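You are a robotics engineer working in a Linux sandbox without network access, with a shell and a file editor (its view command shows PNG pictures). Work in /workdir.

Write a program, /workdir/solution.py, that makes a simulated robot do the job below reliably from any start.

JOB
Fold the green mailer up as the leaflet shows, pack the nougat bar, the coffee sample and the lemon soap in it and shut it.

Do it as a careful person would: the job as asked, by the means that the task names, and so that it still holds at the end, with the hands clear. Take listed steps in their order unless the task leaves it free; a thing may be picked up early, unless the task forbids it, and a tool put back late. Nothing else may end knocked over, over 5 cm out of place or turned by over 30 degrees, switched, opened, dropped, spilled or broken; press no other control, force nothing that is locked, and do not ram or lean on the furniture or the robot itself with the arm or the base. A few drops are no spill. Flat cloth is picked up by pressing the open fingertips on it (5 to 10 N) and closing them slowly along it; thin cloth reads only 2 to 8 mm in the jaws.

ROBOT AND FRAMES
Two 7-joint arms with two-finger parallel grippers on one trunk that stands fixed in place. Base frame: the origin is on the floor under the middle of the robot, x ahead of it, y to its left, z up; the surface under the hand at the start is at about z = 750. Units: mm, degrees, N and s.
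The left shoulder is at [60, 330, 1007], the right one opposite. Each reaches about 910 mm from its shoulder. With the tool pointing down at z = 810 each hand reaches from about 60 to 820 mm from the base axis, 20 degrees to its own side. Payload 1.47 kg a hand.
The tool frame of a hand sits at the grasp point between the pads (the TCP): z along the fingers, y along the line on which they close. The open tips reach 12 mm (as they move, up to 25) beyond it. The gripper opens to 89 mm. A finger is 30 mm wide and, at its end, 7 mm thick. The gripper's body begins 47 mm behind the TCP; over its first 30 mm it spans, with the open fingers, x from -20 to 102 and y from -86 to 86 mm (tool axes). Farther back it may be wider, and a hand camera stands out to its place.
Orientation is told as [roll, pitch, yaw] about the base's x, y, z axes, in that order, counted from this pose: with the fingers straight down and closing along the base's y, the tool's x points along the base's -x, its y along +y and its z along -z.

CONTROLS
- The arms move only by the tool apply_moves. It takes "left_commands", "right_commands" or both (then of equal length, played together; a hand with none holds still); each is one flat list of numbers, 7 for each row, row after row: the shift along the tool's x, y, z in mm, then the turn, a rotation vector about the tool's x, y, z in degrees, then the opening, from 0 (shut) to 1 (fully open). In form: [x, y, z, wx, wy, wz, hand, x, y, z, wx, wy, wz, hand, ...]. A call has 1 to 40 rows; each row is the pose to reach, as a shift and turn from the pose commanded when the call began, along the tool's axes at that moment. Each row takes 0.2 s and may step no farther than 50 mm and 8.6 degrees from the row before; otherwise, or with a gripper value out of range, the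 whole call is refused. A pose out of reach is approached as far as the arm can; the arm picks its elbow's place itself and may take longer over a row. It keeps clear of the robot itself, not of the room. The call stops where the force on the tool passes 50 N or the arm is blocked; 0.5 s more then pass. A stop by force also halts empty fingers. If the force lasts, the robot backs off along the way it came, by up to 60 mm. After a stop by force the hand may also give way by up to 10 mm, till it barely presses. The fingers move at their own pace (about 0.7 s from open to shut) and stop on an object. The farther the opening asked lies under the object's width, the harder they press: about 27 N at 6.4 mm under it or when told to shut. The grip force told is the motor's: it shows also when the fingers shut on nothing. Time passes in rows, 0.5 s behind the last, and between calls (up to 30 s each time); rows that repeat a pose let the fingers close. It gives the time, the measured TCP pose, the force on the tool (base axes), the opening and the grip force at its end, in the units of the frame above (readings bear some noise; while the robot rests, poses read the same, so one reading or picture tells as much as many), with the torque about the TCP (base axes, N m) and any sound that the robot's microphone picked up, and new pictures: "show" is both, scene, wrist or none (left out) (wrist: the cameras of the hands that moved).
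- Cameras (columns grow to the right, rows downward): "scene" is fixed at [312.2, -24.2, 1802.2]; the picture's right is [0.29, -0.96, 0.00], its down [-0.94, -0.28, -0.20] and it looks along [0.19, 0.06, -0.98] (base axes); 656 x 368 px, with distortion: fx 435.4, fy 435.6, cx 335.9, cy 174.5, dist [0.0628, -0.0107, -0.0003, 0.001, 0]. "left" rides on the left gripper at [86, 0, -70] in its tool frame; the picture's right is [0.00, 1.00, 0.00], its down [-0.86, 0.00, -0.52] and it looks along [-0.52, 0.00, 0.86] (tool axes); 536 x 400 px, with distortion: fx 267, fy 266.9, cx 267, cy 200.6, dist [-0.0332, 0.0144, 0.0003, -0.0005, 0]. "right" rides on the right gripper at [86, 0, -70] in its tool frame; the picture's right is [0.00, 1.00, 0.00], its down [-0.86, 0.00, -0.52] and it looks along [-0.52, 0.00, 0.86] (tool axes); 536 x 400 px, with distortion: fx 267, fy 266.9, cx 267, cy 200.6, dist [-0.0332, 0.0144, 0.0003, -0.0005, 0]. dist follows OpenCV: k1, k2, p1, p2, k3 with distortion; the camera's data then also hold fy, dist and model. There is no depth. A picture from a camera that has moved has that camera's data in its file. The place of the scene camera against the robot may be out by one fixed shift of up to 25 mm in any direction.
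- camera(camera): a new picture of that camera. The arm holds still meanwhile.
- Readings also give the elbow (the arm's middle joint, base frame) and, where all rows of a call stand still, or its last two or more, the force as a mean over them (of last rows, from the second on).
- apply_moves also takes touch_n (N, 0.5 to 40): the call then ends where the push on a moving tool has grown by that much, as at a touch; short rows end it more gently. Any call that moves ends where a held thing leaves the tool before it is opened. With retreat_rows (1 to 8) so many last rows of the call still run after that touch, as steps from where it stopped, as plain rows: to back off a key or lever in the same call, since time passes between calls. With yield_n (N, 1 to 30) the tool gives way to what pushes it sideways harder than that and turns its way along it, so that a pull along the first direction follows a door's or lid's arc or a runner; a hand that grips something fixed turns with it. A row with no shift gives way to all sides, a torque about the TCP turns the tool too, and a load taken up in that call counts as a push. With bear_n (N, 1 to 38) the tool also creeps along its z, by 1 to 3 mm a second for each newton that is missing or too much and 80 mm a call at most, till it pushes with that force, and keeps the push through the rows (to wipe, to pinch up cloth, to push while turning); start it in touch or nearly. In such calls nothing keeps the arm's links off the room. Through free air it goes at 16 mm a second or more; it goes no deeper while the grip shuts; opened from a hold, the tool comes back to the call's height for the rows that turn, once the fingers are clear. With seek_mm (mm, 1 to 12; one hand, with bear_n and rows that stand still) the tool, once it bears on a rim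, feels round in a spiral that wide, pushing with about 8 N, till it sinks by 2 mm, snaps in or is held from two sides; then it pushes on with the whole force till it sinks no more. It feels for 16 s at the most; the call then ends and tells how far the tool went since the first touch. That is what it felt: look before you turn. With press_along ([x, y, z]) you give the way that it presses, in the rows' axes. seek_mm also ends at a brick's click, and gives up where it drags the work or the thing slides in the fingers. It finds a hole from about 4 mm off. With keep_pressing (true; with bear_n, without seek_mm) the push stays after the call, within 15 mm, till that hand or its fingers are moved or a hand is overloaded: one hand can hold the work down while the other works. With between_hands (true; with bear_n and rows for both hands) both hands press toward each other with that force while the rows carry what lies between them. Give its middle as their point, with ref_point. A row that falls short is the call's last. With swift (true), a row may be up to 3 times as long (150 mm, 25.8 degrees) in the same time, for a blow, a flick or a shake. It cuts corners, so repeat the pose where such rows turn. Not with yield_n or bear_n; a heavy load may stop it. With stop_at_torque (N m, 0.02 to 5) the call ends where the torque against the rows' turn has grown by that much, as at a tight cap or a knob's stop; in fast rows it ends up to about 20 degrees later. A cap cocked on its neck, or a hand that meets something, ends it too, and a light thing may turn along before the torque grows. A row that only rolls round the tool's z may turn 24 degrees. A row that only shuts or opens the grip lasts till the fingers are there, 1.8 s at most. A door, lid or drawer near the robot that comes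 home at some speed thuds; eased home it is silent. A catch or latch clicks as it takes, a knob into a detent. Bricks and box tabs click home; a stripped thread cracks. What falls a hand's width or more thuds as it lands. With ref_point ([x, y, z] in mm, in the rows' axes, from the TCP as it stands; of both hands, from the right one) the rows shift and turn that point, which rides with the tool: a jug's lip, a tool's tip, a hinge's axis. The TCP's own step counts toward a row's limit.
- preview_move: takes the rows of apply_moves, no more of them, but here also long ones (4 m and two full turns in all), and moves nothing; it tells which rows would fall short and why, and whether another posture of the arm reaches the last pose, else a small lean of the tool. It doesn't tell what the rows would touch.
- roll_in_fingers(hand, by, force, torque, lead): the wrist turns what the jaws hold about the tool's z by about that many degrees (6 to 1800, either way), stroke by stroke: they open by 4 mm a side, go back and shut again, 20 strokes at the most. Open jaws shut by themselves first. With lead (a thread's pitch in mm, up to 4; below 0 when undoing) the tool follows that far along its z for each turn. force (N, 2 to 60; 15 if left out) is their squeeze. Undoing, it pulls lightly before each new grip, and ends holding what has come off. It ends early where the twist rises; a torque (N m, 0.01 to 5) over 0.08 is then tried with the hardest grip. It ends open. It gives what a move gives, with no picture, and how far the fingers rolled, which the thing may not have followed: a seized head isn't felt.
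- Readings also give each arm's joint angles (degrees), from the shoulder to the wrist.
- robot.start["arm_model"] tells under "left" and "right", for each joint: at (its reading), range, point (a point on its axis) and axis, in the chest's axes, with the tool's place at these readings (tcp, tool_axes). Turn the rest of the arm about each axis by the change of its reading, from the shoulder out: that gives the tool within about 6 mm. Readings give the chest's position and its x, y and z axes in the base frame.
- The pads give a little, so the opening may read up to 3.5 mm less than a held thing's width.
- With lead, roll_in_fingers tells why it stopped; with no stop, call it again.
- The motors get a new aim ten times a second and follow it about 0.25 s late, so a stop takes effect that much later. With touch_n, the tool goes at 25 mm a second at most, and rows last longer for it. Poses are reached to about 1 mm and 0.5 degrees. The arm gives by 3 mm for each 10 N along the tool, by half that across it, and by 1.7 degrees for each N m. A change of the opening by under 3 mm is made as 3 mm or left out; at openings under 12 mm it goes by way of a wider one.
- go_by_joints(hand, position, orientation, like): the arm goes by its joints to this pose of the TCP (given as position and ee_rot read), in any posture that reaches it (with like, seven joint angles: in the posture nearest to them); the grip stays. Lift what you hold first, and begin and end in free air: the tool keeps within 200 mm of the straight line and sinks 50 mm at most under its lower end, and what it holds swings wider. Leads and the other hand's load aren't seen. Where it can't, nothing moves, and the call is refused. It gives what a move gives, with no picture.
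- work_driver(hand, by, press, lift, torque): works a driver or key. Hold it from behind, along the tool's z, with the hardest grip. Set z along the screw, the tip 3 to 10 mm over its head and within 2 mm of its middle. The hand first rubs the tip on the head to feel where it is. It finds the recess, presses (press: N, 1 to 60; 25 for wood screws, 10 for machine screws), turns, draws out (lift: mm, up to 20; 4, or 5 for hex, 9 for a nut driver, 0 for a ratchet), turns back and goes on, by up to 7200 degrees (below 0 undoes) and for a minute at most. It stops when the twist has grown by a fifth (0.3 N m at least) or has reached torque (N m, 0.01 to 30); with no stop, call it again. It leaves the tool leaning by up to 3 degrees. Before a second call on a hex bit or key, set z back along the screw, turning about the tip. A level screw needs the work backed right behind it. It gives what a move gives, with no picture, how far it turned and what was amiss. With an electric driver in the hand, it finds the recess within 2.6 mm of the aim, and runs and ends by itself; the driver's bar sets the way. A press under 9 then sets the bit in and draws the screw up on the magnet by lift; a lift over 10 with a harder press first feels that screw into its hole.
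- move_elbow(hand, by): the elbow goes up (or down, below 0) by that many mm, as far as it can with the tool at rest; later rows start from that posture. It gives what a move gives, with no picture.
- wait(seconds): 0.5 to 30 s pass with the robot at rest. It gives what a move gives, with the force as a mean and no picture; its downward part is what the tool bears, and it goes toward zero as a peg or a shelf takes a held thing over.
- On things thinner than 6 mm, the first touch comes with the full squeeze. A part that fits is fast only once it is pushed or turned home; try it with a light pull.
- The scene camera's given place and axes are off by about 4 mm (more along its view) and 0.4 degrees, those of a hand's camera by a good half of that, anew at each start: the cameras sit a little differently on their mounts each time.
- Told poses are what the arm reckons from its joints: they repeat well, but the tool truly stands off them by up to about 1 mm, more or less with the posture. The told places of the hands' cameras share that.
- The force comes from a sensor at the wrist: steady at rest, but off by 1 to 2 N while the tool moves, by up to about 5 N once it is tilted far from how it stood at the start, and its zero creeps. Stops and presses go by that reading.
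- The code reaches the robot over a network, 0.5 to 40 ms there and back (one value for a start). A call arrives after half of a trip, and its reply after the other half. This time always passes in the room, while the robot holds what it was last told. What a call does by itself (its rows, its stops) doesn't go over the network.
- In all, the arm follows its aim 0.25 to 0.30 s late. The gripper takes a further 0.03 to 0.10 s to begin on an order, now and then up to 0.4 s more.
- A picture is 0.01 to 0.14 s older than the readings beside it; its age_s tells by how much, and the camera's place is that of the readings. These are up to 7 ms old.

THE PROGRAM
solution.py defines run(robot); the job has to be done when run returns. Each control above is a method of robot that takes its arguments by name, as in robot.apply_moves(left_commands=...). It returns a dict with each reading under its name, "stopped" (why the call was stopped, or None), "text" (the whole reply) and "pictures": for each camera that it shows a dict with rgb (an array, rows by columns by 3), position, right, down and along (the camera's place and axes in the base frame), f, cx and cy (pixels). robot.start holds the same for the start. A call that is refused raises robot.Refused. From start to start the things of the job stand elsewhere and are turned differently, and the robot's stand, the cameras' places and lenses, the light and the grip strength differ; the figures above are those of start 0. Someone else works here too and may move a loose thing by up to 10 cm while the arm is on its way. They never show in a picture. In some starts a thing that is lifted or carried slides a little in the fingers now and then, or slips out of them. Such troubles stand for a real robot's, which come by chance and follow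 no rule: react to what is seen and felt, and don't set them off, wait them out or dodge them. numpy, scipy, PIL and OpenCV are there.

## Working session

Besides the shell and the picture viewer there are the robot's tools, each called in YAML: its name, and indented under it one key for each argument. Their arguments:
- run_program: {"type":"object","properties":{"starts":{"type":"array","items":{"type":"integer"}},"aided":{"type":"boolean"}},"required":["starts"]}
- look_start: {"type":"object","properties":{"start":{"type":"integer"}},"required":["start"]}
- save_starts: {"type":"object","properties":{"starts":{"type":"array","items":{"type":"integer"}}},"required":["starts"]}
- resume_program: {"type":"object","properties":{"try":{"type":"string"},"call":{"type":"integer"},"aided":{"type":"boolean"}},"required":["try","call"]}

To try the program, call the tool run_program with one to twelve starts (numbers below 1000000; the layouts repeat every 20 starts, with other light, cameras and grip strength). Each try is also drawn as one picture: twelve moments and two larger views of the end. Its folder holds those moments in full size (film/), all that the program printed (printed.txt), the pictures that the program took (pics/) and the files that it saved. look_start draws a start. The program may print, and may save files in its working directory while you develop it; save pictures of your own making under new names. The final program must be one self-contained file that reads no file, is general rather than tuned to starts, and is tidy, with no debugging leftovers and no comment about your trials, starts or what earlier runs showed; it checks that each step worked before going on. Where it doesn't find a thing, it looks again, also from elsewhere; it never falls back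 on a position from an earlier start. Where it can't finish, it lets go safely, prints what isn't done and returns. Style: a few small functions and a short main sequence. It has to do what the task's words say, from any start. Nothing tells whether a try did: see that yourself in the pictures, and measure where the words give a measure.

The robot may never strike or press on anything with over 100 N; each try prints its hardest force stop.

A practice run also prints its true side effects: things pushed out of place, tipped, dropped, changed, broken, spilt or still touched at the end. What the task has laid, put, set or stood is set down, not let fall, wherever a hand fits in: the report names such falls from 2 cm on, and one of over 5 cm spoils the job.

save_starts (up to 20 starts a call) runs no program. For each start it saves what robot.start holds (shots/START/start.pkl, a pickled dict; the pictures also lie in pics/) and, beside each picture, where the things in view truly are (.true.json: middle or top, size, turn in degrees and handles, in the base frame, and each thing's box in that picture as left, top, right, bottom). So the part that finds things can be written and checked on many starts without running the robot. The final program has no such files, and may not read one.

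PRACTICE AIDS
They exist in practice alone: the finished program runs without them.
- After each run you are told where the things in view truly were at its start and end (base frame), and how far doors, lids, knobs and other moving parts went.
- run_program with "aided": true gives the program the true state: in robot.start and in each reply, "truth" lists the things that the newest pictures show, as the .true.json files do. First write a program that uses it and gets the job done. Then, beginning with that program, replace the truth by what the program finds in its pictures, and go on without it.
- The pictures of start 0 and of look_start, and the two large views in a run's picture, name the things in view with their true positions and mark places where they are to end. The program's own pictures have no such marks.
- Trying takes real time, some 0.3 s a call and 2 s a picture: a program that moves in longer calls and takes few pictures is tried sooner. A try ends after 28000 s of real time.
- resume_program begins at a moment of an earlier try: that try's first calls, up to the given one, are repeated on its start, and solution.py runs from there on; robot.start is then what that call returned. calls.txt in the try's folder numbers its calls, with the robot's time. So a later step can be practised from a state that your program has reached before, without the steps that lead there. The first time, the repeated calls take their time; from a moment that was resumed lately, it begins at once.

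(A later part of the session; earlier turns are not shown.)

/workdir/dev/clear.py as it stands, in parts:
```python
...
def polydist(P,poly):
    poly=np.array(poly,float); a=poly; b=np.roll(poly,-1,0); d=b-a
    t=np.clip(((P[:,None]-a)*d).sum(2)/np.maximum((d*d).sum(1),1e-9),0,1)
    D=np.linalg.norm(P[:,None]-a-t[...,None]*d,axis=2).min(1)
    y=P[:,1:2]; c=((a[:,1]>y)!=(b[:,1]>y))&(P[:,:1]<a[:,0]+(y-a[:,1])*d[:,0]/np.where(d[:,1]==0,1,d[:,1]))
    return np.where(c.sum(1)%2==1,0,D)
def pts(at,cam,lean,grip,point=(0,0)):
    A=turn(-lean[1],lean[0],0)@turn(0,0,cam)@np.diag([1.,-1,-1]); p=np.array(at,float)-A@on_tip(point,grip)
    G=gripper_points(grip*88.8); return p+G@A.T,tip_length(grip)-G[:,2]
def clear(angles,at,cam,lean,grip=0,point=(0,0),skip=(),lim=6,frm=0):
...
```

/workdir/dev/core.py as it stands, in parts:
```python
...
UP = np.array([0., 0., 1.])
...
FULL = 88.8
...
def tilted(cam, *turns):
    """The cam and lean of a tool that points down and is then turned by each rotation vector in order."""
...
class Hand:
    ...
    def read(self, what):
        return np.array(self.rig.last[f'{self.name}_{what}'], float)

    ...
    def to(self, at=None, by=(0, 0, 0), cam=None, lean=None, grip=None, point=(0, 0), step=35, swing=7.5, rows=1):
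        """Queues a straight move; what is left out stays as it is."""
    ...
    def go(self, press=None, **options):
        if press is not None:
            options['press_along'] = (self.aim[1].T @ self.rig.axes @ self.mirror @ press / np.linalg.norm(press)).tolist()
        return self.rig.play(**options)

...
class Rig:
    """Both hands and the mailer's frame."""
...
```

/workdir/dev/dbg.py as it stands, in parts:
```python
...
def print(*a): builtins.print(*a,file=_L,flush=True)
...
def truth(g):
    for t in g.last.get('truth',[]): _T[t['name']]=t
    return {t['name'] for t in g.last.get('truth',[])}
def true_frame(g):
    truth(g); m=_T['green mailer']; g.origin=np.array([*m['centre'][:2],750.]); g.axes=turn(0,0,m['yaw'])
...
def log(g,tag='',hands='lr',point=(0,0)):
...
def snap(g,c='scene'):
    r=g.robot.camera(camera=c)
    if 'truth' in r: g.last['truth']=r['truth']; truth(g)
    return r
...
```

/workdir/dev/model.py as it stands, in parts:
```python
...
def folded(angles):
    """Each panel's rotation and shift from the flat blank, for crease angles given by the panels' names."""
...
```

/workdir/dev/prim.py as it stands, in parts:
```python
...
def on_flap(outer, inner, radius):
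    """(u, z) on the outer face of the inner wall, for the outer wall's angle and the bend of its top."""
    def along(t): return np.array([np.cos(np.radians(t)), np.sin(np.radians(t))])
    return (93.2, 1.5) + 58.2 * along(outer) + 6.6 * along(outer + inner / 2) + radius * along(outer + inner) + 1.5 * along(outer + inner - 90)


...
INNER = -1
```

resume_program:
  try: "030_start19"
  call: 28
  aided: true

```text
start 19: the program ran to its end; ended at 182 s after 45 calls; force stops 0; side effects: sample box is still touched; sample box right side is still touched; sample box right inner is still touched; picture: runs/032_start19/film.png
truly, at the start (base frame, mm): green mailer middle [435.0, 9.0, 751.0], turned -84.0 degrees; nougat bar middle [524.0, 352.0, 767.0], turned 99.0 degrees; green mailer inside top [439.0, 10.0, 753.0], turned -84.0 degrees; coffee sample middle [514.0, -423.0, 767.0], turned 5.0 degrees; lemon soap middle [499.0, -332.0, 767.0], turned 14.0 degrees; green mailer left outer wall middle [421.0, 131.0, 751.0], turned to -0.0 degrees (shut 90.0, open 0.0); green mailer left back ear middle [508.0, 134.0, 751.0], turned to 0.0 degrees (shut 90.0, open 0.0); green mailer left wall top middle [418.0, 163.0, 751.0], turned to 0.0 degrees (shut 90.0, open 0.0); green mailer left inner wall middle [414.0, 195.0, 751.0], turned to 0.0 degrees (shut 90.0, open 0.0); green mailer back wall middle [522.0, 19.0, 751.0], turned to -0.0 degrees (shut 90.0, open 0.0); green mailer left front ear middle [336.0, 115.0, 751.0], turned to -0.0 degrees (shut 90.0, open 0.0); green mailer front wall middle [348.0, 0.0, 751.0], turned to 0.0 degrees (shut 90.0, open 0.0); green mailer left lid wing middle [598.0, 131.0, 751.0], turned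 to 0.0 degrees (shut 90.0, open 0.0); green mailer lid middle [608.0, 28.0, 751.0], turned to -0.0 degrees (shut 90.0, open 0.0); green mailer right inner wall middle [455.0, -176.0, 751.0], turned to 0.0 degrees (shut 90.0, open 0.0); green mailer right outer wall middle [448.0, -112.0, 751.0], turned to -0.0 degrees (shut 90.0, open 0.0)
truly, at the end (base frame, mm): green mailer middle [430.0, 7.0, 751.0], turned -79.0 degrees; nougat bar middle [524.0, 352.0, 767.0], turned 99.0 degrees; green mailer inside top [434.0, 8.0, 753.0], turned -79.0 degrees; coffee sample middle [514.0, -423.0, 767.0], turned 5.0 degrees; lemon soap middle [499.0, -332.0, 767.0], turned 14.0 degrees; green mailer right wall top middle [447.0, -81.0, 811.0], turned to 57.3 degrees (shut 90.0, open 0.0); green mailer right inner wall middle [447.0, -78.0, 785.0], turned to 122.0 degrees (shut 90.0, open 0.0); green mailer right front ear middle [411.0, -88.0, 782.0], turned to 90.0 degrees (shut 90.0, open 0.0); green mailer right outer wall middle [448.0, -84.0, 781.0], turned to 90.5 degrees (shut 90.0, open 0.0); green mailer right back ear middle [483.0, -75.0, 783.0], turned to 90.0 degrees (shut 90.0, open 0.0); green mailer front wall middle [369.0, -5.0, 780.0], turned to 82.5 degrees (shut 90.0, open 0.0); green mailer back wall middle [492.0, 19.0, 780.0], turned to 82.1 degrees (shut 90.0, open 0.0); green mailer left outer wall middle [408.0, 127.0, 752.0], turned to 0.3 degrees (shut 90.0, open 0.0); green mailer left front ear middle [331.0, 99.0, 777.0], turned to -42.7 degrees (shut 90.0, open 0.0); green mailer left back ear middle [488.0, 130.0, 777.0], turned to -39.4 degrees (shut 90.0, open 0.0); green mailer left wall top middle [401.0, 159.0, 752.0], turned to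 -0.1 degrees (shut 90.0, open 0.0)
truly, parts that move: green mailer left outer wall turns from 90 (shut) to 0 (open) degrees: -0 at the start, -0 to 0.3 on the way, 0.3 at the end; green mailer left back ear turns from 90 (shut) to 0 (open) degrees: 0 at the start, -78.4 to 0.3 on the way, -39.4 at the end; green mailer left wall top turns from 90 (shut) to 0 (open) degrees: 0 at the start, -0.1 to 0 on the way, -0.1 at the end; green mailer left inner wall turns from 90 (shut) to 0 (open) degrees: 0 at the start, 0 to 0 on the way, -0 at the end; green mailer back wall turns from 90 (shut) to 0 (open) degrees: -0 at the start, -0 to 162.9 on the way, 82.1 at the end; green mailer left front ear turns from 90 (shut) to 0 (open) degrees: -0 at the start, -75 to -0 on the way, -42.7 at the end; green mailer front wall turns from 90 (shut) to 0 (open) degrees: 0 at the start, 0 to 161.6 on the way, 82.5 at the end; green mailer left lid wing turns from 90 (shut) to 0 (open) degrees: 0 at the start, 0 to 0.4 on the way, 0.4 at the end
```

```bash
cd /workdir && dev/L 230
```

```text
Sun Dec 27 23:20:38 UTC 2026
/workdir/runs/032_start19
under   72s |l 59.5 245.2 64.5 F 0.2 -0.6 0.4 |r 49.7 -13.3 25.5 F 0.7 -0.1 15.4 | bw=31 fw=161 lfe=-74 rfe=-74 
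up      77s |l 56.9 0.8 197.0 F -0.1 -0.1 1.2 |r 49.7 -13.4 25.3 F 0.7 -0.3 15.3 | bw=105 fw=162 lfe=-74? l=8 rfe=-75 
low     81s |l -45.3 48.6 53.1 F 0.3 1.6 2.2 |r 49.7 -13.6 25.2 F 0.3 -0.9 15.4 | bw=107 fw=162 lfe=-75 rfe=-75 
back    83s |l -45.1 30.5 44.2 F 1.2 7.8 4.2 |r 49.6 -13.8 25.2 F 1.0 -1.4 15.5 | bw=127 fw=162 lfe=-75 l=-14 rfe=-75 tf=-2 
press   84s |l -45.9 23.1 35.5 F 4.7 4.2 18.2 GAP21 | bw=139 fw=162 lfe=-75 l=-32 rbe=-5 rfe=-75 tf=-2 
press   86s |l -46.5 20.8 31.6 F 5.2 4.7 22.9 GAP19 | bw=144 fw=162 lfe=-75 l=-39 rbe=-15 rfe=-75 tf=-2 
press   88s |l -46.6 18.9 28.7 F 7.1 3.6 29.9 GAP18 | bw=148 fw=162 lfe=-75 l=-44 rbe=-26 rfe=-75 tf=-2 
press   90s |l -46.7 17.4 26.2 F 8.2 3.2 32.9 GAP16 | bw=152 fw=162 lfe=-75 l=-48 rbe=-37 rfe=-75 tf=-2 BOX 0 0 1 y-1 t0 
press   92s |l -46.6 14.8 21.1 F 8.6 2.6 32.9 GAP14 | bw=158 fw=162 lfe=-75 l=-57 rbe=-60 rfe=-75 tf=-2 BOX 0 0 1 y-1 t0 
press   93s |l -46.5 13.5 17.5 F 8.9 3.9 37.4 GAP13 | bw=163 fw=162 lbe=-78 lfe=-75? l=-62 rbe=-78 rfe=-75 tf=-2 BOX 0 0 1 y-1 t0 
keep    95s |l -46.6 14.0 19.0 F 1.2 9.8 15.5 GAP13 | bw=162 fw=162 lbe=-78 lfe=-75? l=-61 rbe=-78 rfe=-75 tf=-2 BOX 0 0 1 y-1 t0 
off     103s |l 211.3 16.8 145.1 F 0.2 -0.1 0.1 |r 140.9 -112.5 127.2 F -0.5 0.2 -0.1 | bw=162? fw=97 lbe=-40 lfe=-43 l=-61? rbe=-78? rfe=-43 tf=-2? BOX -1 -5 1 y1 t0 
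walls   103s |l 210.4 25.4 145.1 F 0.2 -0.1 0.1 |r 139.5 -110.0 127.2 F -0.5 0.2 -0.1 | bw=162? fw=97 lbe=-40 lfe=-43 l=-61? rbe=-78? rfe=-43 tf=-2? 
hold    112s |l 28.3 -2.5 4.2 F 6.1 -6.9 30.5 |r 139.5 -110.5 127.4 F -0.3 0.1 -0.2 | bw=88 fw=96 lbe=-40 lfe=-43 l=-28 rbe=-78? rfe=-43 tf=-2? 
at      116s |r 133.6 118.2 21.9 F -0.1 0.3 0.1 | bw=88 fw=96 lbe=-40 lfe=-43 l=-28 rbe=-40 rfe=-43? tf=-2? 
ear     123s |r 53.9 36.1 22.9 F -0.0 -0.3 -0.3 GAP24 | bw=82 fw=90 lbe=-40 lfe=-43 l=-29 rbe=148 rfe=-43 tf=-2? BOX -2 5 1 y3 t0 
off     125s |r 175.4 20.0 40.5 F -0.3 0.2 -0.3 | bw=82 fw=90 lbe=-40 lfe=-43 l=-29? rbe=75 rfe=-43 tf=-2? BOX -2 5 1 y3 t0 
at      128s |r 133.4 -118.4 22.1 F -0.3 0.0 -0.2 | bw=82 fw=90 lbe=-40 lfe=-43 l=-29 rbe=75 rfe=-43 tf=-2? BOX -2 5 1 y3 t0 
ear     133s |r 54.1 -30.3 22.3 F 0.3 1.2 -0.4 | bw=82 fw=82 lbe=-40 lfe=-43 l=-29? rbe=75 rfe=168 tf=-2? BOX -7 9 1 y4 t0 
off     137s |r 175.2 -19.5 39.9 F -0.3 0.2 -0.4 | bw=82 fw=82 lbe=-40 lfe=-43 l=-29? rbe=75 rfe=87 tf=-2? BOX -7 9 1 y4 t0 
edge    146s |r 218.3 27.0 -0.4 F 2.8 0.4 0.1 | bw=82 fw=82 lbe=-40 lfe=-43 l=-29? rbe=75 rfe=87 tf=-2? 
second  150s |r 217.0 -23.5 1.5 F 6.3 -0.6 0.1 | bw=82 fw=82 lbe=-40 lfe=-43 l=-29? rbe=75 rfe=87 riw=3 row=3 rwt=3 tf=-2? 
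buckle  151s |r 213.9 -25.2 9.8 F 7.8 -2.8 1.1 | bw=82 fw=82 lbe=-40 lfe=-43 l=-29? rbe=75 rfe=87 riw=11 rwt=11 tf=-2? 
fold88  156s |r 157.8 1.0 52.3 F 1.8 0.4 0.4 | bw=82 fw=82 lbe=-40 lfe=-43 l=-29? rbe=75 rfe=87 riw=72 row=7 rwt=14 tf=-2? 
off     158s |r 229.6 -0.3 70.2 F -0.4 0.7 -0.3 | bw=82 fw=82 lbe=-40 lfe=-43 l=-29 rbe=75 rfe=87 riw=34 row=7? tf=-2? 
0,42    164s |r 192.8 -5.3 36.8 F 7.7 -3.5 8.0 | bw=82 fw=82 lbe=-40 lfe=-43 l=-29? rbe=75 rfe=87 riw=52 tf=-2? BOX 2 1 1 y0 t0 
8,78    166s |r 157.5 -6.2 57.9 F 1.0 -0.9 -0.3 | bw=82 fw=82 lbe=-40 lfe=-43 l=-29? rbe=75 rfe=87 riw=74 row=15 rwt=12 tf=-2? BOX 2 1 1 y0 t0 
45,80   168s |r 110.5 -6.2 87.0 F 0.4 0.0 0.3 | bw=82 fw=82 lbe=-40 lfe=-43 l=-29? rbe=82 rfe=87 riw=69 row=57 rwt=9 tf=-2? BOX 2 1 1 y0 t0 
62,82   170s |r 83.6 -6.2 87.5 F -0.2 -1.1 0.8 | bw=82 fw=82 lbe=-40 lfe=-43 l=-29? rbe=87 rfe=87 riw=66 row=76 rwt=9 tf=-2? BOX 2 1 1 y0 t0 
78,85   171s |r 59.9 -5.9 79.9 F 0.3 0.3 0.8 | bw=82 fw=82 lbe=-40 lfe=-43 l=-29? rbe=90 rfe=90 riw=69 row=90 rwt=10 tf=-2? BOX 2 1 1 y0 t0 
86,95   173s |r 48.2 -6.8 66.4 F 1.5 -1.7 1.2 | bw=82 fw=82 lbe=-40 lfe=-43 l=-29? rbe=90 rfe=90 riw=88 row=90 rwt=12 tf=-2? BOX 2 1 1 y0 t0 
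88,112  174s |r 46.9 -6.5 51.3 F 2.1 -1.6 0.3 GAP13 | bw=82 fw=82 lbe=-40 lfe=-43 l=-29? rbe=90 rfe=90 riw=106 row=90 rwt=11 tf=-2? BOX 2 1 1 y0 t0 
90,135  177s |r 55.9 -6.5 37.2 F 1.6 -0.6 2.8 GAP8 | bw=82 fw=82 lbe=-39 lfe=-43 l=-29? rbe=90 rfe=90 riw=127 row=90 rwt=9 tf=-2? BOX 2 1 1 y0 t0 
90,158  178s |r 67.2 -6.1 30.7 F 2.6 -2.1 9.2 GAP14 | bw=82 fw=82 lbe=-39 lfe=-43 l=-29? rbe=90 rfe=90 riw=130 row=90 rwt=23 tf=-2? BOX 2 1 1 y0 t0 
pinch   182s |r 92.0 -5.7 26.0 F 4.3 -2.8 5.1 GAP23 | bw=82 fw=82 lbe=-39 lfe=-43 l=-29? rbe=90 rfe=90 riw=122 row=90 rwt=57 tf=-2? BOX 2 1 1 y0 t0 
clock: 181.6;left_position: [418.7, 35.1, 777.7];left_ee_rot: [0.3, -8.0, -82.7];left_ft_force: [-3.0, 8.1, 30.3];left_still pressing with: 30;left_moment: [0.51, 0.18, 0.02];left_opening: 38.8;left_finger_force: 8.3;left_joint an
```

```bash
cd /workdir && tail -1 runs/032_start19/log.txt; ls runs/032_start19/pics; tail -8 runs/032_start19/calls.txt; python3 - <<'E'
import cv2,glob,numpy as np
f=sorted(glob.glob('/workdir/runs/032_start19/pics/*.png'))[-2:]
cv2.imwrite('/workdir/v/a.png',np.hstack([cv2.imread(x) for x in f]))
E
```

```text
clock: 181.6;left_position: [418.7, 35.1, 777.7];left_ee_rot: [0.3, -8.0, -82.7];left_ft_force: [-3.0, 8.1, 30.3];left_still pressing with: 30;left_moment: [0.51, 0.18, 0.02];left_opening: 38.8;left_finger_force: 8.3;left_joint angles: [-86.1, -27.9, 125.1, 131.5, 51.1, 36.1, 97.7];left_elbow: [92.0, 163.9, 1252.0];right_position: [429.2, -84.5, 798.0];right_ee_rot: [0.4, 28.4, -168.9];right_ft_force: [-1.9, -4.8, 5.1];right_moment: [-0.28, -0.23, -0.17];right_opening: 9.2;right_finger_force: 20.6;right_joint angles: [128.1, -75.8, -90.6, 147.0, -111.7, 76.4, 89.8];right_elbow: [276.9, -520.8, 1078.0];right joints allow a turn about the tool's z of: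 [90.0, -270.0];chest position: [-0.3, -0.1, 1007.0];chest axes: [[1.0, 0.0, 0.0006], [0.0, 1.0, 0.0], [-0.0006, 0.0, 1.0]]
057_scene.json
057_scene.png
072_scene.json
072_scene.png
096_left.json
096_left.png
097_right.json
097_right.png
66 173.1 s apply_moves
67 174.3 s apply_moves
68 176.0 s apply_moves
69 177.1 s apply_moves
70 178.5 s apply_moves
71 181.6 s apply_moves
72 181.6 s camera
73 181.6 s camera
```

View /workdir/v/a.png

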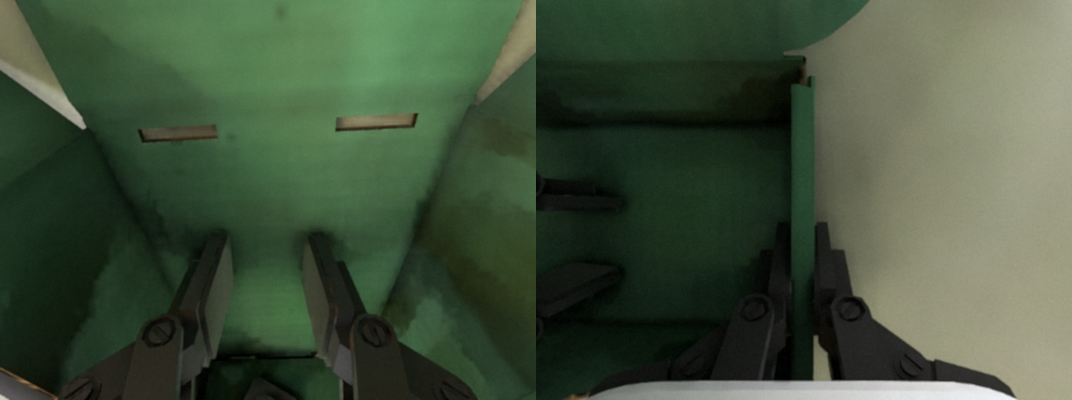

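```bash
cd /workdir && cat > dev/e7.py <<'E'
def main(robot):
    g=Rig(robot); L,R=g.hands
    truth(g); true_frame(g); R.grip=0
    def tx(): print('   op',R.read('opening'),R.read('finger_force'),[l for l in g.last['text'].split('\n') if not re.match('left_|right_|chest|clock|right joints|left joints',l)])
    for k in range(4):
        R.to(by=(0,0,-4),step=1).go(); log(g,'down','r'); tx()
    R.to(grip=11/FULL,rows=5).go(); log(g,'loose','r'); tx()
    R.to(grip=20/FULL,rows=5).go(); log(g,'open','r'); tx()
    R.to(grip=40/FULL,rows=5).go(); log(g,'open','r'); tx()
    snap(g,'right')
E
dev/B prim e7
```

```text
(no output)
```

resume_program:
  try: "032_start19"
  call: 71
  aided: true

```text
start 19: the program ran to its end; ended at 192 s after 8 calls; force stops 0; side effects: sample box is still touched; sample box right roll is still touched; sample box right inner is still touched; picture: runs/033_start19/film.png
truly, at the start (base frame, mm): green mailer middle [435.0, 9.0, 751.0], turned -84.0 degrees; nougat bar middle [524.0, 352.0, 767.0], turned 99.0 degrees; green mailer inside top [439.0, 10.0, 753.0], turned -84.0 degrees; coffee sample middle [514.0, -423.0, 767.0], turned 5.0 degrees; lemon soap middle [499.0, -332.0, 767.0], turned 14.0 degrees; green mailer left outer wall middle [421.0, 131.0, 751.0], turned to -0.0 degrees (shut 90.0, open 0.0); green mailer left back ear middle [508.0, 134.0, 751.0], turned to 0.0 degrees (shut 90.0, open 0.0); green mailer left wall top middle [418.0, 163.0, 751.0], turned to 0.0 degrees (shut 90.0, open 0.0); green mailer left inner wall middle [414.0, 195.0, 751.0], turned to 0.0 degrees (shut 90.0, open 0.0); green mailer back wall middle [522.0, 19.0, 751.0], turned to -0.0 degrees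 (shut 90.0, open 0.0); green mailer left front ear middle [336.0, 115.0, 751.0], turned to -0.0 degrees (shut 90.0, open 0.0); green mailer front wall middle [348.0, 0.0, 751.0], turned to 0.0 degrees (shut 90.0, open 0.0); green mailer left lid wing middle [598.0, 131.0, 751.0], turned to 0.0 degrees (shut 90.0, open 0.0); green mailer lid middle [608.0, 28.0, 751.0], turned to -0.0 degrees (shut 90.0, open 0.0); green mailer right inner wall middle [455.0, -176.0, 751.0], turned to 0.0 degrees (shut 90.0, open 0.0); green mailer right outer wall middle [448.0, -112.0, 751.0], turned to -0.0 degrees (shut 90.0, open 0.0)
truly, at the end (base frame, mm): green mailer middle [431.0, 7.0, 751.0], turned -79.0 degrees; nougat bar middle [524.0, 352.0, 767.0], turned 99.0 degrees; green mailer inside top [434.0, 8.0, 753.0], turned -79.0 degrees; coffee sample middle [514.0, -423.0, 767.0], turned 5.0 degrees; lemon soap middle [499.0, -332.0, 767.0], turned 14.0 degrees; green mailer right front ear middle [411.0, -88.0, 782.0], turned to 89.9 degrees (shut 90.0, open 0.0); green mailer right outer wall middle [448.0, -85.0, 781.0], turned to 90.3 degrees (shut 90.0, open 0.0); green mailer right inner wall middle [445.0, -70.0, 787.0], turned to 109.7 degrees (shut 90.0, open 0.0); green mailer right wall top middle [447.0, -82.0, 812.0], turned to 50.9 degrees (shut 90.0, open 0.0); green mailer right back ear middle [484.0, -75.0, 782.0], turned to 89.9 degrees (shut 90.0, open 0.0); green mailer front wall middle [369.0, -5.0, 780.0], turned to 82.6 degrees (shut 90.0, open 0.0); green mailer back wall middle [492.0, 19.0, 780.0], turned to 82.3 degrees (shut 90.0, open 0.0); green mailer left outer wall middle [408.0, 127.0, 752.0], turned to 0.3 degrees (shut 90.0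, open 0.0); green mailer left front ear middle [331.0, 99.0, 777.0], turned to -42.7 degrees (shut 90.0, open 0.0); green mailer left back ear middle [488.0, 130.0, 777.0], turned to -39.4 degrees (shut 90.0, open 0.0); green mailer left wall top middle [402.0, 159.0, 752.0], turned to -0.1 degrees (shut 90.0, open 0.0)
truly, parts that move: green mailer left outer wall turns from 90 (shut) to 0 (open) degrees: -0 at the start, -0 to 0.3 on the way, 0.3 at the end; green mailer left back ear turns from 90 (shut) to 0 (open) degrees: 0 at the start, -78.4 to 0.3 on the way, -39.4 at the end; green mailer left wall top turns from 90 (shut) to 0 (open) degrees: 0 at the start, -0.1 to 0 on the way, -0.1 at the end; green mailer left inner wall turns from 90 (shut) to 0 (open) degrees: 0 at the start, 0 to 0 on the way, -0 at the end; green mailer back wall turns from 90 (shut) to 0 (open) degrees: -0 at the start, -0 to 162.9 on the way, 82.3 at the end; green mailer left front ear turns from 90 (shut) to 0 (open) degrees: -0 at the start, -75 to -0 on the way, -42.7 at the end; green mailer front wall turns from 90 (shut) to 0 (open) degrees: 0 at the start, 0 to 161.6 on the way, 82.6 at the end; green mailer left lid wing turns from 90 (shut) to 0 (open) degrees: 0 at the start, 0 to 0.4 on the way, 0.4 at the end
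```

```bash
cd /workdir && dev/L 230
```

```text
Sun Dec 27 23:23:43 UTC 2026
/workdir/runs/033_start19
down    183s |r 89.9 -6.6 25.9 F 7.2 -2.6 13.2 GAP23 | bw=82 fw=82 lbe=-39 lfe=-43 rbe=90 rfe=90 riw=121 row=90 rwt=59 
   op 9.2 20.1 []
down    184s |r 89.9 -6.5 25.8 F 9.6 -4.8 21.3 GAP24 | bw=82 fw=82 lbe=-39 lfe=-43 rbe=90 rfe=90 riw=120 row=90 rwt=59 
   op 9.2 20.1 []
down    186s |r 89.9 -6.4 25.7 F 11.1 -6.4 27.2 GAP24 | bw=82 fw=83 lbe=-39 lfe=-43 rbe=90 rfe=90 riw=120 row=90 rwt=60 
   op 9.2 20.5 []
down    187s |r 89.8 -5.5 23.5 F 12.7 -7.7 32.3 GAP24 | bw=82 fw=83 lbe=-39 lfe=-43 rbe=90 rfe=90 riw=119 row=90 rwt=61 
   op 9.2 20.6 []
loose   189s |r 88.0 -9.0 9.6 F 1.9 -3.6 4.3 GAP23 | bw=82 fw=83 lbe=-39 lfe=-43 rbe=90 rfe=90 riw=120 row=90 rwt=56 
   op 12.7 6.0 []
open    190s |r 87.1 -7.6 9.2 F -0.2 -0.6 2.5 GAP23 | bw=82 fw=83 lbe=-39 lfe=-43 rbe=90 rfe=90 riw=119 row=90 rwt=54 
   op 19.6 0.1 []
open    192s |r 87.1 -8.0 9.8 F -0.3 -1.7 2.4 GAP23 | bw=82 fw=83 lbe=-39 lfe=-43 rbe=90 rfe=90 riw=110 row=90 rwt=51 
   op 40.5 0.5 []
```

```bash
cd /workdir && cat > dev/e7.py <<'E'
def main(robot):
    g=Rig(robot); L,R=g.hands
    truth(g); true_frame(g); R.grip=0
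    def tx(): print('   op',R.read('opening'),R.read('finger_force'),[l for l in g.last['text'].split('\n') if not re.match('left_|right_|chest|clock|right joints|left joints',l)])
    def pose(lean): return tilted(90, (28, 0, 0), (0, lean, 0))
    def way(steps):
        for outer, inner, lean, width in steps:
            u, z = on_flap(outer, inner, 42 if inner < 130 else 38)
            R.to((u - 3.2 * np.cos(np.radians(lean)), -6, z + 3.2 * np.sin(np.radians(lean))), grip=width / FULL, point=(0, INNER), step=6, **pose(lean))
    W=((90, 80, 33, 57),(90, 95, 33, 57),(88, 112, 18, 50), (90, 135, 5, 38), (90, 158, 0, 24))
    R.to(grip=.25,rows=3); way(W[::-1]); R.go(); log(g,'open','r')
    R.to((110,-6,100),grip=0,cam=90,lean=(12,0)).to((91,-6,72)).go(); log(g,'over','r')
    R.to(by=(0,0,-12),step=2).go(touch_n=3); log(g,'touch','r')
    for f in (10,18,26,34):
        R.to(rows=6).go(press=-UP,bear_n=f); log(g,'press','r'); tx()
    snap(g,'right')
    R.to((None,None,100),step=8).go(); log(g,'up','r')
    way(W); R.go(); log(g,'way','r',(0,INNER))
    R.to((89.9, -6, 22), grip=14 / FULL, rows=5).go(); log(g,'near','r'); tx()
    R.to(grip=0, rows=3).go(); log(g,'pinch','r'); tx()
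    R.to(grip=40/FULL,rows=5).go(); log(g,'open','r'); tx()
    snap(g,'right')
E
dev/B prim e7
```

```text
(no output)
```

resume_program:
  try: "032_start19"
  call: 71
  aided: true

```text
start 19: the program ran to its end; ended at 209 s after 14 calls; force stops 0; side effects: sample box is still touched; sample box right inner is still touched; picture: runs/034_start19/film.png
truly, at the start (base frame, mm): green mailer middle [435.0, 9.0, 751.0], turned -84.0 degrees; nougat bar middle [524.0, 352.0, 767.0], turned 99.0 degrees; green mailer inside top [439.0, 10.0, 753.0], turned -84.0 degrees; coffee sample middle [514.0, -423.0, 767.0], turned 5.0 degrees; lemon soap middle [499.0, -332.0, 767.0], turned 14.0 degrees; green mailer left outer wall middle [421.0, 131.0, 751.0], turned to -0.0 degrees (shut 90.0, open 0.0); green mailer left back ear middle [508.0, 134.0, 751.0], turned to 0.0 degrees (shut 90.0, open 0.0); green mailer left wall top middle [418.0, 163.0, 751.0], turned to 0.0 degrees (shut 90.0, open 0.0); green mailer left inner wall middle [414.0, 195.0, 751.0], turned to 0.0 degrees (shut 90.0, open 0.0); green mailer back wall middle [522.0, 19.0, 751.0], turned to -0.0 degrees (shut 90.0, open 0.0); green mailer left front ear middle [336.0, 115.0, 751.0], turned to -0.0 degrees (shut 90.0, open 0.0); green mailer front wall middle [348.0, 0.0, 751.0], turned to 0.0 degrees (shut 90.0, open 0.0); green mailer left lid wing middle [598.0, 131.0, 751.0], turned to 0.0 degrees (shut 90.0, open 0.0); green mailer lid middle [608.0, 28.0, 751.0], turned to -0.0 degrees (shut 90.0, open 0.0); green mailer right inner wall middle [455.0, -176.0, 751.0], turned to 0.0 degrees (shut 90.0, open 0.0); green mailer right outer wall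 middle [448.0, -112.0, 751.0], turned to -0.0 degrees (shut 90.0, open 0.0)
truly, at the end (base frame, mm): green mailer middle [431.0, 1.0, 751.0], turned -79.0 degrees; nougat bar middle [524.0, 352.0, 767.0], turned 99.0 degrees; green mailer inside top [435.0, 2.0, 753.0], turned -79.0 degrees; coffee sample middle [514.0, -423.0, 767.0], turned 5.0 degrees; lemon soap middle [499.0, -332.0, 767.0], turned 14.0 degrees; green mailer right front ear middle [414.0, -95.0, 781.0], turned to 86.8 degrees (shut 90.0, open 0.0); green mailer right inner wall middle [450.0, -99.0, 807.0], turned to 93.5 degrees (shut 90.0, open 0.0); green mailer right outer wall middle [452.0, -108.0, 775.0], turned to 52.0 degrees (shut 90.0, open 0.0); green mailer right wall top middle [455.0, -126.0, 801.0], turned to 27.3 degrees (shut 90.0, open 0.0); green mailer right back ear middle [482.0, -82.0, 781.0], turned to 86.9 degrees (shut 90.0, open 0.0); green mailer front wall middle [371.0, -10.0, 780.0], turned to 86.7 degrees (shut 90.0, open 0.0); green mailer back wall middle [491.0, 12.0, 781.0], turned to 86.6 degrees (shut 90.0, open 0.0); green mailer left outer wall middle [408.0, 122.0, 752.0], turned to 0.2 degrees (shut 90.0, open 0.0); green mailer left front ear middle [334.0, 94.0, 778.0], turned to -42.7 degrees (shut 90.0, open 0.0); green mailer left back ear middle [486.0, 124.0, 778.0], turned to -39.4 degrees (shut 90.0, open 0.0); green mailer right lid wing middle [542.0, -83.0, 859.0], turned to 0.2 degrees (shut 90.0, open 0.0)
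truly, parts that move: green mailer left outer wall turns from 90 (shut) to 0 (open) degrees: -0 at the start, -0 to 0.3 on the way, 0.2 at the end; green mailer left back ear turns from 90 (shut) to 0 (open) degrees: 0 at the start, -39.4 to 0 on the way, -39.4 at the end; green mailer left wall top turns from 90 (shut) to 0 (open) degrees: 0 at the start, -0.1 to 0 on the way, -0.1 at the end; green mailer left inner wall turns from 90 (shut) to 0 (open) degrees: 0 at the start, 0 to 0 on the way, 0 at the end; green mailer back wall turns from 90 (shut) to 0 (open) degrees: -0 at the start, -0 to 86.6 on the way, 86.6 at the end; green mailer left front ear turns from 90 (shut) to 0 (open) degrees: -0 at the start, -42.7 to -0 on the way, -42.7 at the end; green mailer front wall turns from 90 (shut) to 0 (open) degrees: 0 at the start, 0 to 86.7 on the way, 86.7 at the end; green mailer left lid wing turns from 90 (shut) to 0 (open) degrees: 0 at the start, 0 to 0 on the way, 0 at the end
```

```bash
cd /workdir && dev/L 230
```

```text
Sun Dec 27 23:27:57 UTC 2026
/workdir/runs/034_start19
open    186s |r 73.5 -5.2 55.3 F 4.4 -0.3 -4.5 | bw=82 fw=82 lbe=-39 lfe=-43 rbe=92 rfe=93 riw=74 row=91 rwt=27 
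over    188s |r 87.9 -7.4 73.9 F -0.3 0.6 -0.3 | bw=82 fw=82 lbe=-39 lfe=-43 rbe=80 rfe=87 riw=78 row=52 rwt=28 
touch   190s |r 87.9 -7.7 63.6 F -0.3 0.7 -0.1 | bw=82 fw=82 lbe=-39 lfe=-43 rbe=80 rfe=87 riw=87 row=51 rwt=30 STOP:row 6 (right hand): the force on the tool changed 
press   192s |r 86.3 -7.1 63.1 F -0.7 -2.1 9.1 | bw=82 fw=82 lbe=-39 lfe=-43 rbe=83 rfe=87 riw=87 row=52 rwt=30 
   op 0.0 21.8 []
press   193s |r 85.9 -7.0 62.5 F -0.6 -3.3 17.0 | bw=82 fw=82 lbe=-39 lfe=-43 rbe=84 rfe=87 riw=88 row=53 rwt=30 
   op 0.0 22.2 []
press   195s |r 84.8 -7.0 62.0 F -1.1 -6.0 25.9 | bw=83 fw=83 lbe=-39 lfe=-43 rbe=86 rfe=88 riw=88 row=54 rwt=30 
   op 0.0 22.0 []
press   197s |r 83.7 -6.7 61.6 F -2.2 -7.3 34.0 | bw=84 fw=83 lbe=-39 lfe=-43 rbe=89 rfe=91 riw=89 row=55 rwt=30 
   op 0.0 22.0 []
up      199s |r 87.8 -6.7 91.1 F -0.3 0.1 -0.5 | bw=84 fw=84 lbe=-39 lfe=-43 rbe=82 rfe=83 riw=74 row=50 rwt=27 
way     203s |r 53.9 -6.0 37.4 F -12.4 1.4 15.7 GAP5 | bw=86 fw=86 lbe=-39 lfe=-43 rbe=85 rfe=86 riw=96 row=60 rwt=24 
near    205s |r 77.6 -5.7 35.9 F -19.7 2.7 20.9 GAP6 | bw=86 fw=86 lbe=-39 lfe=-43 rbe=85 rfe=85 riw=96 row=60 rwt=24 BOX 5 0 1 y0 t0 
   op 34.9 16.5 []
pinch   206s |r 78.1 -5.6 35.8 F -19.1 2.8 20.8 GAP6 | bw=86 fw=86 lbe=-39 lfe=-43 rbe=85 rfe=85 riw=96 row=60 rwt=24 BOX 5 0 1 y0 t0 
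   op 35.1 16.6 []
open    209s |r 89.7 -5.0 25.0 F -0.2 2.8 6.4 GAP16 | bw=87 fw=87 lbe=-39 lfe=-43 rbe=87 rfe=87 riw=94 row=52 rwt=27 BOX 6 -0 1 y0 t0 
   op 44.8 1.2 []
```

```bash
cd /workdir && cat > /tmp/s1.py <<'E'
exec(open('/workdir/dev/clear.py').read())
A={'front':84,'back':84,'lid':-29,'right front ear':90,'right back ear':90,'right outer':90,'right top':60,'right inner':120,'left front ear':-42,'left back ear':-40}
def mind(P,s,skip=()):
    m=99
    for n,(R,t) in folded(A).items():
        k=s>(25 if any(q in n for q in skip) else -1)
        Q=(P[k]-t)@R; m=min(m,(np.hypot(polydist(Q[:,:2],PANELS[n][3]),Q[:,2])-1.5).min())
    return m
res=[]
for rv,rl in((-6,28),(-12,28),(-8,35)):
    p=tilted(90,(rl,0,0)); PR,sR=pts((90,rv,26),p['cam'],p['lean'],.13); T=cKDTree(PR)
    print(rv,rl,clear(A,(90,rv,26),p['cam'],p['lean'],.13,skip=('right',)))
    for v in(10,20,30,40):
      for cam in(90,135,180,225,0,45):
        for lu in(-20,-35,-50,-60):
          for lv in(-10,0,10,20):
            P,s=pts((88,v,66),cam,(lu,lv),0)
            d=T.query(P,distance_upper_bound=60)[0].min()
            if d>8: res.append((min(d,mind(P,s,('right outer','right top','right inner','right back ear','right front ear'))),d,rv,rl,v,cam,lu,lv))
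res.sort(reverse=True)
for r in res[:12]: print(np.round(r))
print()
for r in [r for r in res if r[6]>=-35][:12]: print(np.round(r))
E
time python3 /tmp/s1.py
```

```text
-6 28 right front ear 5 @45; right outer 1 pen19 @45; right top 1 @45; right inner 2 pen19 @45
-12 28 right front ear 5 @45; right outer 1 pen19 @45; right top 1 @45; right inner 2 pen19 @45
-8 35 right front ear 4 pen22 @45; right outer 1 pen19 @45; right top 1 pen9 @52; right inner 2 pen25 @45
[  1.  26.  -8.  35.  40. 135. -60.   0.]
[  1.  23. -12.  28.  40. 135. -60.   0.]
[  1.  19.  -6.  28.  40. 135. -60.   0.]
[  1.  10.  -8.  35.  10. 180. -35.  20.]
[ -0.  14.  -8.  35.  40.  90. -20.  20.]
[ -1.  20.  -8.  35.  20. 135. -60.  10.]
[ -1.  17. -12.  28.  20. 135. -60.  10.]
[ -1.  14.  -6.  28.  20. 135. -60.  10.]
[ -1.  19.  -8.  35.  30. 135. -60.   0.]
[ -1.  16. -12.  28.  30. 135. -60.   0.]
[ -1.  12.  -6.  28.  30. 135. -60.   0.]
[ -1.  17.  -8.  35.  30.  90. -60.   0.]

[  1.  10.  -8.  35.  10. 180. -35.  20.]
[ -0.  14.  -8.  35.  40.  90. -20.  20.]
[ -1.  13.  -8.  35.  10. 135. -35.  20.]
[ -1.  13.  -8.  35.  30. 135. -35.  10.]
[ -1.  10.  -8.  35.  40. 180. -35.  10.]
[ -1.   9. -12.  28.  40. 180. -35.  10.]
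[ -1.  19.  -8.  35.  20. 135. -35.  20.]
[ -1.  11. -12.  28.  20. 135. -35.  20.]
[ -1.  24.  -8.  35.  30. 135. -35.  20.]
[ -1.  17. -12.  28.  30. 135. -35.  20.]
[ -1.  14.  -6.  28.  30. 135. -35.  20.]
[ -1.  17.  -8.  35.  40. 135. -35.  10.]
real	0m17.839s
user	0m17.156s
sys	0m0.749s
```

```bash
cd /workdir && cat > /tmp/s1.py <<'E'
exec(open('/workdir/dev/clear.py').read())
A={'front':84,'back':84,'lid':-29,'right front ear':90,'right back ear':90,'right outer':90,'right top':60,'right inner':120,'left front ear':-42,'left back ear':-40}
def mind(P,s,skip=()):
    m=(99,'')
    for n,(R,t) in folded(A).items():
        if n in skip: continue
        Q=(P-t)@R; m=min(m,((np.hypot(polydist(Q[:,:2],PANELS[n][3]),Q[:,2])-1.5).min(),n))
    return m
res=[]
for rv,rl in((-6,28),(-8,35)):
    p=tilted(90,(rl,0,0)); PR,sR=pts((90,rv,26),p['cam'],p['lean'],.13); T=cKDTree(PR)
    for v in(15,25,35):
      for cam in(90,135,180,225,0):
        for lu in(-25,-35,-50,-60):
          for lv in(-10,0,10,20):
            P,s=pts((88,v,66),cam,(lu,lv),0)
            e=P[s<3]; low=e[e[:,2].argmin()]; P=P+[0,0,0]
            d=T.query(P,distance_upper_bound=60)[0].min()
            if d>8:
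                m,n=mind(P,s,('right outer','right top','right inner','right back ear','right front ear'))
                res.append((min(d,m),d,rv,rl,v,cam,lu,lv,n))
res.sort(reverse=True)
for r in res[:12]: print(np.round(r[:-1]),r[-1])
print()
for r in [r for r in res if r[6]>=-35][:8]: print(np.round(r[:-1]),r[-1])
E
time python3 /tmp/s1.py
```

```text
[  2.  12.  -8.  35.  35.  90. -25.  20.] tuck
[  1.   8.  -8.  35.  25. 180. -35.  10.] lid
[ -1.  14.  -8.  35.  15.  90. -60.  20.] back
[ -1.   9.  -6.  28.  15.  90. -60.  20.] back
[ -1.  22.  -8.  35.  35. 135. -60.   0.] lid
[ -1.  16.  -6.  28.  35. 135. -60.   0.] lid
[ -1.  17.  -8.  35.  15. 135. -60.  10.] lid
[ -1.  12.  -6.  28.  15. 135. -60.  10.] lid
[ -1.  21.  -8.  35.  15. 135. -50.  20.] lid
[ -1.  16.  -6.  28.  15. 135. -50.  20.] lid
[ -1.  20.  -8.  35.  25.  90. -60.  10.] lid
[ -1.  15.  -6.  28.  25.  90. -60.  10.] lid

[  2.  12.  -8.  35.  35.  90. -25.  20.] tuck
[  1.   8.  -8.  35.  25. 180. -35.  10.] lid
[ -1.  22.  -8.  35.  25. 135. -35.  20.] lid
[ -1.  10.  -6.  28.  25. 135. -35.  20.] lid
[ -1.  16.  -8.  35.  15. 135. -35.  20.] lid
[ -1.   9.  -8.  35.  25. 135. -25.  20.] lid
[ -1.  15.  -8.  35.  35. 135. -25.  20.] lid
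[ -1.  10.  -8.  35.  35. 180. -35.  10.] lid
real	0m5.986s
user	0m5.858s
sys	0m0.308s
```

```bash
cd /workdir && cat > dev/e7.py <<'E'
def main(robot):
    g=Rig(robot); L,R=g.hands
    truth(g); true_frame(g); R.grip=0
    def tx(): print('   op',R.read('opening'),R.read('finger_force'),R.read('moment'),[l for l in g.last['text'].split('\n') if not re.match('left_|right_|chest|clock|right joints|left joints',l)])
    R.to(grip=13/FULL,rows=3).go()
    R.to((89.5,22,34),cam=90,lean=(0,-40),step=6).go(); log(g,'lean','r'); tx()
    R.to((None,None,14),step=2).go(touch_n=3); log(g,'touch','r'); tx()
    for f in (10,18,26,34):
        R.to(rows=6).go(press=-UP,bear_n=f); log(g,'press','r'); tx()
    R.to(grip=0, rows=4).go(); log(g,'pinch','r'); tx()
    snap(g,'right')
    R.to(by=(0,0,12),step=3).go(); log(g,'up','r'); tx()
    R.to(grip=40/FULL,rows=5).go(); log(g,'open','r'); tx()
    snap(g,'right')
E
dev/B prim e7
```

```text
(no output)
```

resume_program:
  try: "032_start19"
  call: 71
  aided: true

```text
start 19: the program ran to its end; ended at 200 s after 13 calls; force stops 0; side effects: sample box is still touched; sample box right roll is still touched; picture: runs/035_start19/film.png
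truly, at the start (base frame, mm): green mailer middle [435.0, 9.0, 751.0], turned -84.0 degrees; nougat bar middle [524.0, 352.0, 767.0], turned 99.0 degrees; green mailer inside top [439.0, 10.0, 753.0], turned -84.0 degrees; coffee sample middle [514.0, -423.0, 767.0], turned 5.0 degrees; lemon soap middle [499.0, -332.0, 767.0], turned 14.0 degrees; green mailer left outer wall middle [421.0, 131.0, 751.0], turned to -0.0 degrees (shut 90.0, open 0.0); green mailer left back ear middle [508.0, 134.0, 751.0], turned to 0.0 degrees (shut 90.0, open 0.0); green mailer left wall top middle [418.0, 163.0, 751.0], turned to 0.0 degrees (shut 90.0, open 0.0); green mailer left inner wall middle [414.0, 195.0, 751.0], turned to 0.0 degrees (shut 90.0, open 0.0); green mailer back wall middle [522.0, 19.0, 751.0], turned to -0.0 degrees (shut 90.0, open 0.0); green mailer left front ear middle [336.0, 115.0, 751.0], turned to -0.0 degrees (shut 90.0, open 0.0); green mailer front wall middle [348.0, 0.0, 751.0], turned to 0.0 degrees (shut 90.0, open 0.0); green mailer left lid wing middle [598.0, 131.0, 751.0], turned to 0.0 degrees (shut 90.0, open 0.0); green mailer lid middle [608.0, 28.0, 751.0], turned to -0.0 degrees (shut 90.0, open 0.0); green mailer right inner wall middle [455.0, -176.0, 751.0], turned to 0.0 degrees (shut 90.0, open 0.0); green mailer right outer wall middle [448.0, -112.0, 751.0], turned to -0.0 degrees (shut 90.0, open 0.0)
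truly, at the end (base frame, mm): green mailer middle [436.0, 7.0, 751.0], turned -76.0 degrees; nougat bar middle [524.0, 352.0, 767.0], turned 99.0 degrees; green mailer inside top [440.0, 8.0, 753.0], turned -76.0 degrees; coffee sample middle [514.0, -423.0, 767.0], turned 5.0 degrees; lemon soap middle [499.0, -332.0, 767.0], turned 14.0 degrees; green mailer right inner wall middle [456.0, -77.0, 783.0], turned to 105.6 degrees (shut 90.0, open 0.0); green mailer right outer wall middle [458.0, -84.0, 781.0], turned to 90.5 degrees (shut 90.0, open 0.0); green mailer right wall top middle [457.0, -80.0, 810.0], turned to 73.4 degrees (shut 90.0, open 0.0); green mailer right front ear middle [422.0, -89.0, 782.0], turned to 90.3 degrees (shut 90.0, open 0.0); green mailer right back ear middle [492.0, -72.0, 782.0], turned to 90.3 degrees (shut 90.0, open 0.0); green mailer front wall middle [375.0, -8.0, 780.0], turned to 83.2 degrees (shut 90.0, open 0.0); green mailer back wall middle [496.0, 22.0, 780.0], turned to 83.2 degrees (shut 90.0, open 0.0); green mailer left outer wall middle [407.0, 126.0, 752.0], turned to 0.2 degrees (shut 90.0, open 0.0); green mailer left front ear middle [332.0, 94.0, 777.0], turned to -42.7 degrees (shut 90.0, open 0.0); green mailer left back ear middle [486.0, 132.0, 777.0], turned to -39.4 degrees (shut 90.0, open 0.0); green mailer right lid wing middle [558.0, -70.0, 857.0], turned to 0.2 degrees (shut 90.0, open 0.0)
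truly, parts that move: green mailer left outer wall turns from 90 (shut) to 0 (open) degrees: -0 at the start, -0 to 0.3 on the way, 0.2 at the end; green mailer left back ear turns from 90 (shut) to 0 (open) degrees: 0 at the start, -39.4 to 0 on the way, -39.4 at the end; green mailer left wall top turns from 90 (shut) to 0 (open) degrees: 0 at the start, -0.1 to 0 on the way, -0.1 at the end; green mailer left inner wall turns from 90 (shut) to 0 (open) degrees: 0 at the start, 0 to 0 on the way, 0 at the end; green mailer back wall turns from 90 (shut) to 0 (open) degrees: -0 at the start, -0 to 83.2 on the way, 83.2 at the end; green mailer left front ear turns from 90 (shut) to 0 (open) degrees: -0 at the start, -42.7 to -0 on the way, -42.7 at the end; green mailer front wall turns from 90 (shut) to 0 (open) degrees: 0 at the start, 0 to 83.2 on the way, 83.2 at the end; green mailer left lid wing turns from 90 (shut) to 0 (open) degrees: 0 at the start, 0 to 0 on the way, 0 at the end
```

```bash
cd /workdir && dev/L 230
```

```text
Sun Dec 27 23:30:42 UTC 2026
/workdir/runs/035_start19
lean    185s |r 89.1 18.0 30.9 F 2.3 -6.9 -0.6 GAP22 | bw=82 fw=82 lbe=-39 lfe=-43 rbe=90 rfe=90 riw=122 row=90 rwt=50 BOX 1 6 1 y3 t0 
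   op 14.0 5.3 [-0.01 -0.06  0.03] []
touch   186s |r 89.3 18.7 30.5 F 0.1 0.3 -0.5 GAP22 | bw=82 fw=83 lbe=-39 lfe=-43 rbe=90 rfe=90 riw=121 row=90 rwt=51 BOX 1 6 1 y3 t0 STOP:row 3 (right hand): the force on the tool changed 
   op 14.0 3.6 [-0.03 -0.1  -0.01] ["stopped in row 3 (right hand): the force on the tool changed by as much as was asked; the commanded pose now lies on the row's line, as far along as the tool got"]
press   189s |r 89.2 19.0 21.5 F 1.5 -0.1 4.5 GAP23 | bw=82 fw=83 lbe=-39 lfe=-43 rbe=90 rfe=90 riw=121 row=90 rwt=53 BOX 1 6 1 y3 t0 
   op 13.2 3.1 [-0.1  -0.04 -0.03] []
press   190s |r 89.0 18.9 19.0 F 4.3 -2.9 18.2 GAP23 | bw=82 fw=83 lbe=-39 lfe=-43 rbe=90 rfe=90 riw=115 row=90 rwt=60 BOX 1 6 1 y3 t0 
   op 13.6 4.1 [-0.35  0.39 -0.05] []
press   192s |r 88.7 18.8 18.1 F 4.7 -4.6 24.7 GAP22 | bw=83 fw=83 lbe=-39 lfe=-43 rbe=90 rfe=90 riw=109 row=90 rwt=66 BOX 1 6 1 y3 t0 
   op 14.0 5.0 [-0.48  0.55 -0.1 ] []
press   194s |r 88.5 18.7 17.4 F 7.1 -6.1 33.4 GAP22 | bw=83 fw=83 lbe=-39 lfe=-43 rbe=90 rfe=90 riw=105 row=90 rwt=69 BOX 1 6 1 y3 t0 
   op 14.4 6.0 [-0.56  0.83 -0.08] []
pinch   195s |r 90.2 18.9 17.1 F 9.2 -7.8 33.9 GAP23 | bw=83 fw=83 lbe=-39 lfe=-43 rbe=90 rfe=90 riw=108 row=90 rwt=70 BOX 1 6 1 y3 t0 
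   op 12.5 27.4 [-0.66  0.17 -0.34] []
up      197s |r 91.1 18.7 16.8 F 6.2 -2.5 11.6 GAP25 | bw=83 fw=83 lbe=-39 lfe=-43 rbe=90 rfe=90 riw=110 row=90 rwt=70 BOX 1 6 1 y3 t0 
   op 10.8 28.4 [-0.56  0.79  0.3 ] []
open    200s |r 89.8 18.4 17.9 F 4.9 -3.3 10.3 GAP24 | bw=83 fw=83 lbe=-39 lfe=-43 rbe=90 rfe=90 riw=106 row=90 rwt=73 BOX 1 6 1 y3 t0 
   op 40.0 0.0 [-0.05  0.31  0.15] []
```

```bash
cd /workdir && tail -4 runs/035_start19/calls.txt && cat > dev/e7.py <<'E'
def main(robot):
    g=Rig(robot); L,R=g.hands
    truth(g); true_frame(g)
    def tx(): print('   op',R.read('opening'),R.read('finger_force'),R.read('moment'),[l for l in g.last['text'].split('\n') if not re.match('left_|right_|chest|clock|right joints|left joints',l)])
    R.to(by=(0,0,12),step=3).go(); log(g,'up','r'); tx()
    R.to((90,10,100),step=10).go(); log(g,'off','r'); tx()
    snap(g,'right')
    R.to((88,0,75),grip=0,cam=90,lean=(0,-8)).go()
    R.to(by=(0,0,-14),step=2).go(touch_n=3); log(g,'touch','r'); tx()
    for f in (10,20,30,38):
        R.to(rows=6).go(press=-UP,bear_n=f); log(g,'press','r'); tx()
    R.to(by=(0,0,40),step=8).go(); log(g,'up','r'); tx()
    snap(g,'right')
E
dev/B prim e7
```

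```text
81 195.2 s camera
82 196.6 s apply_moves
83 199.8 s apply_moves
84 199.8 s camera
```

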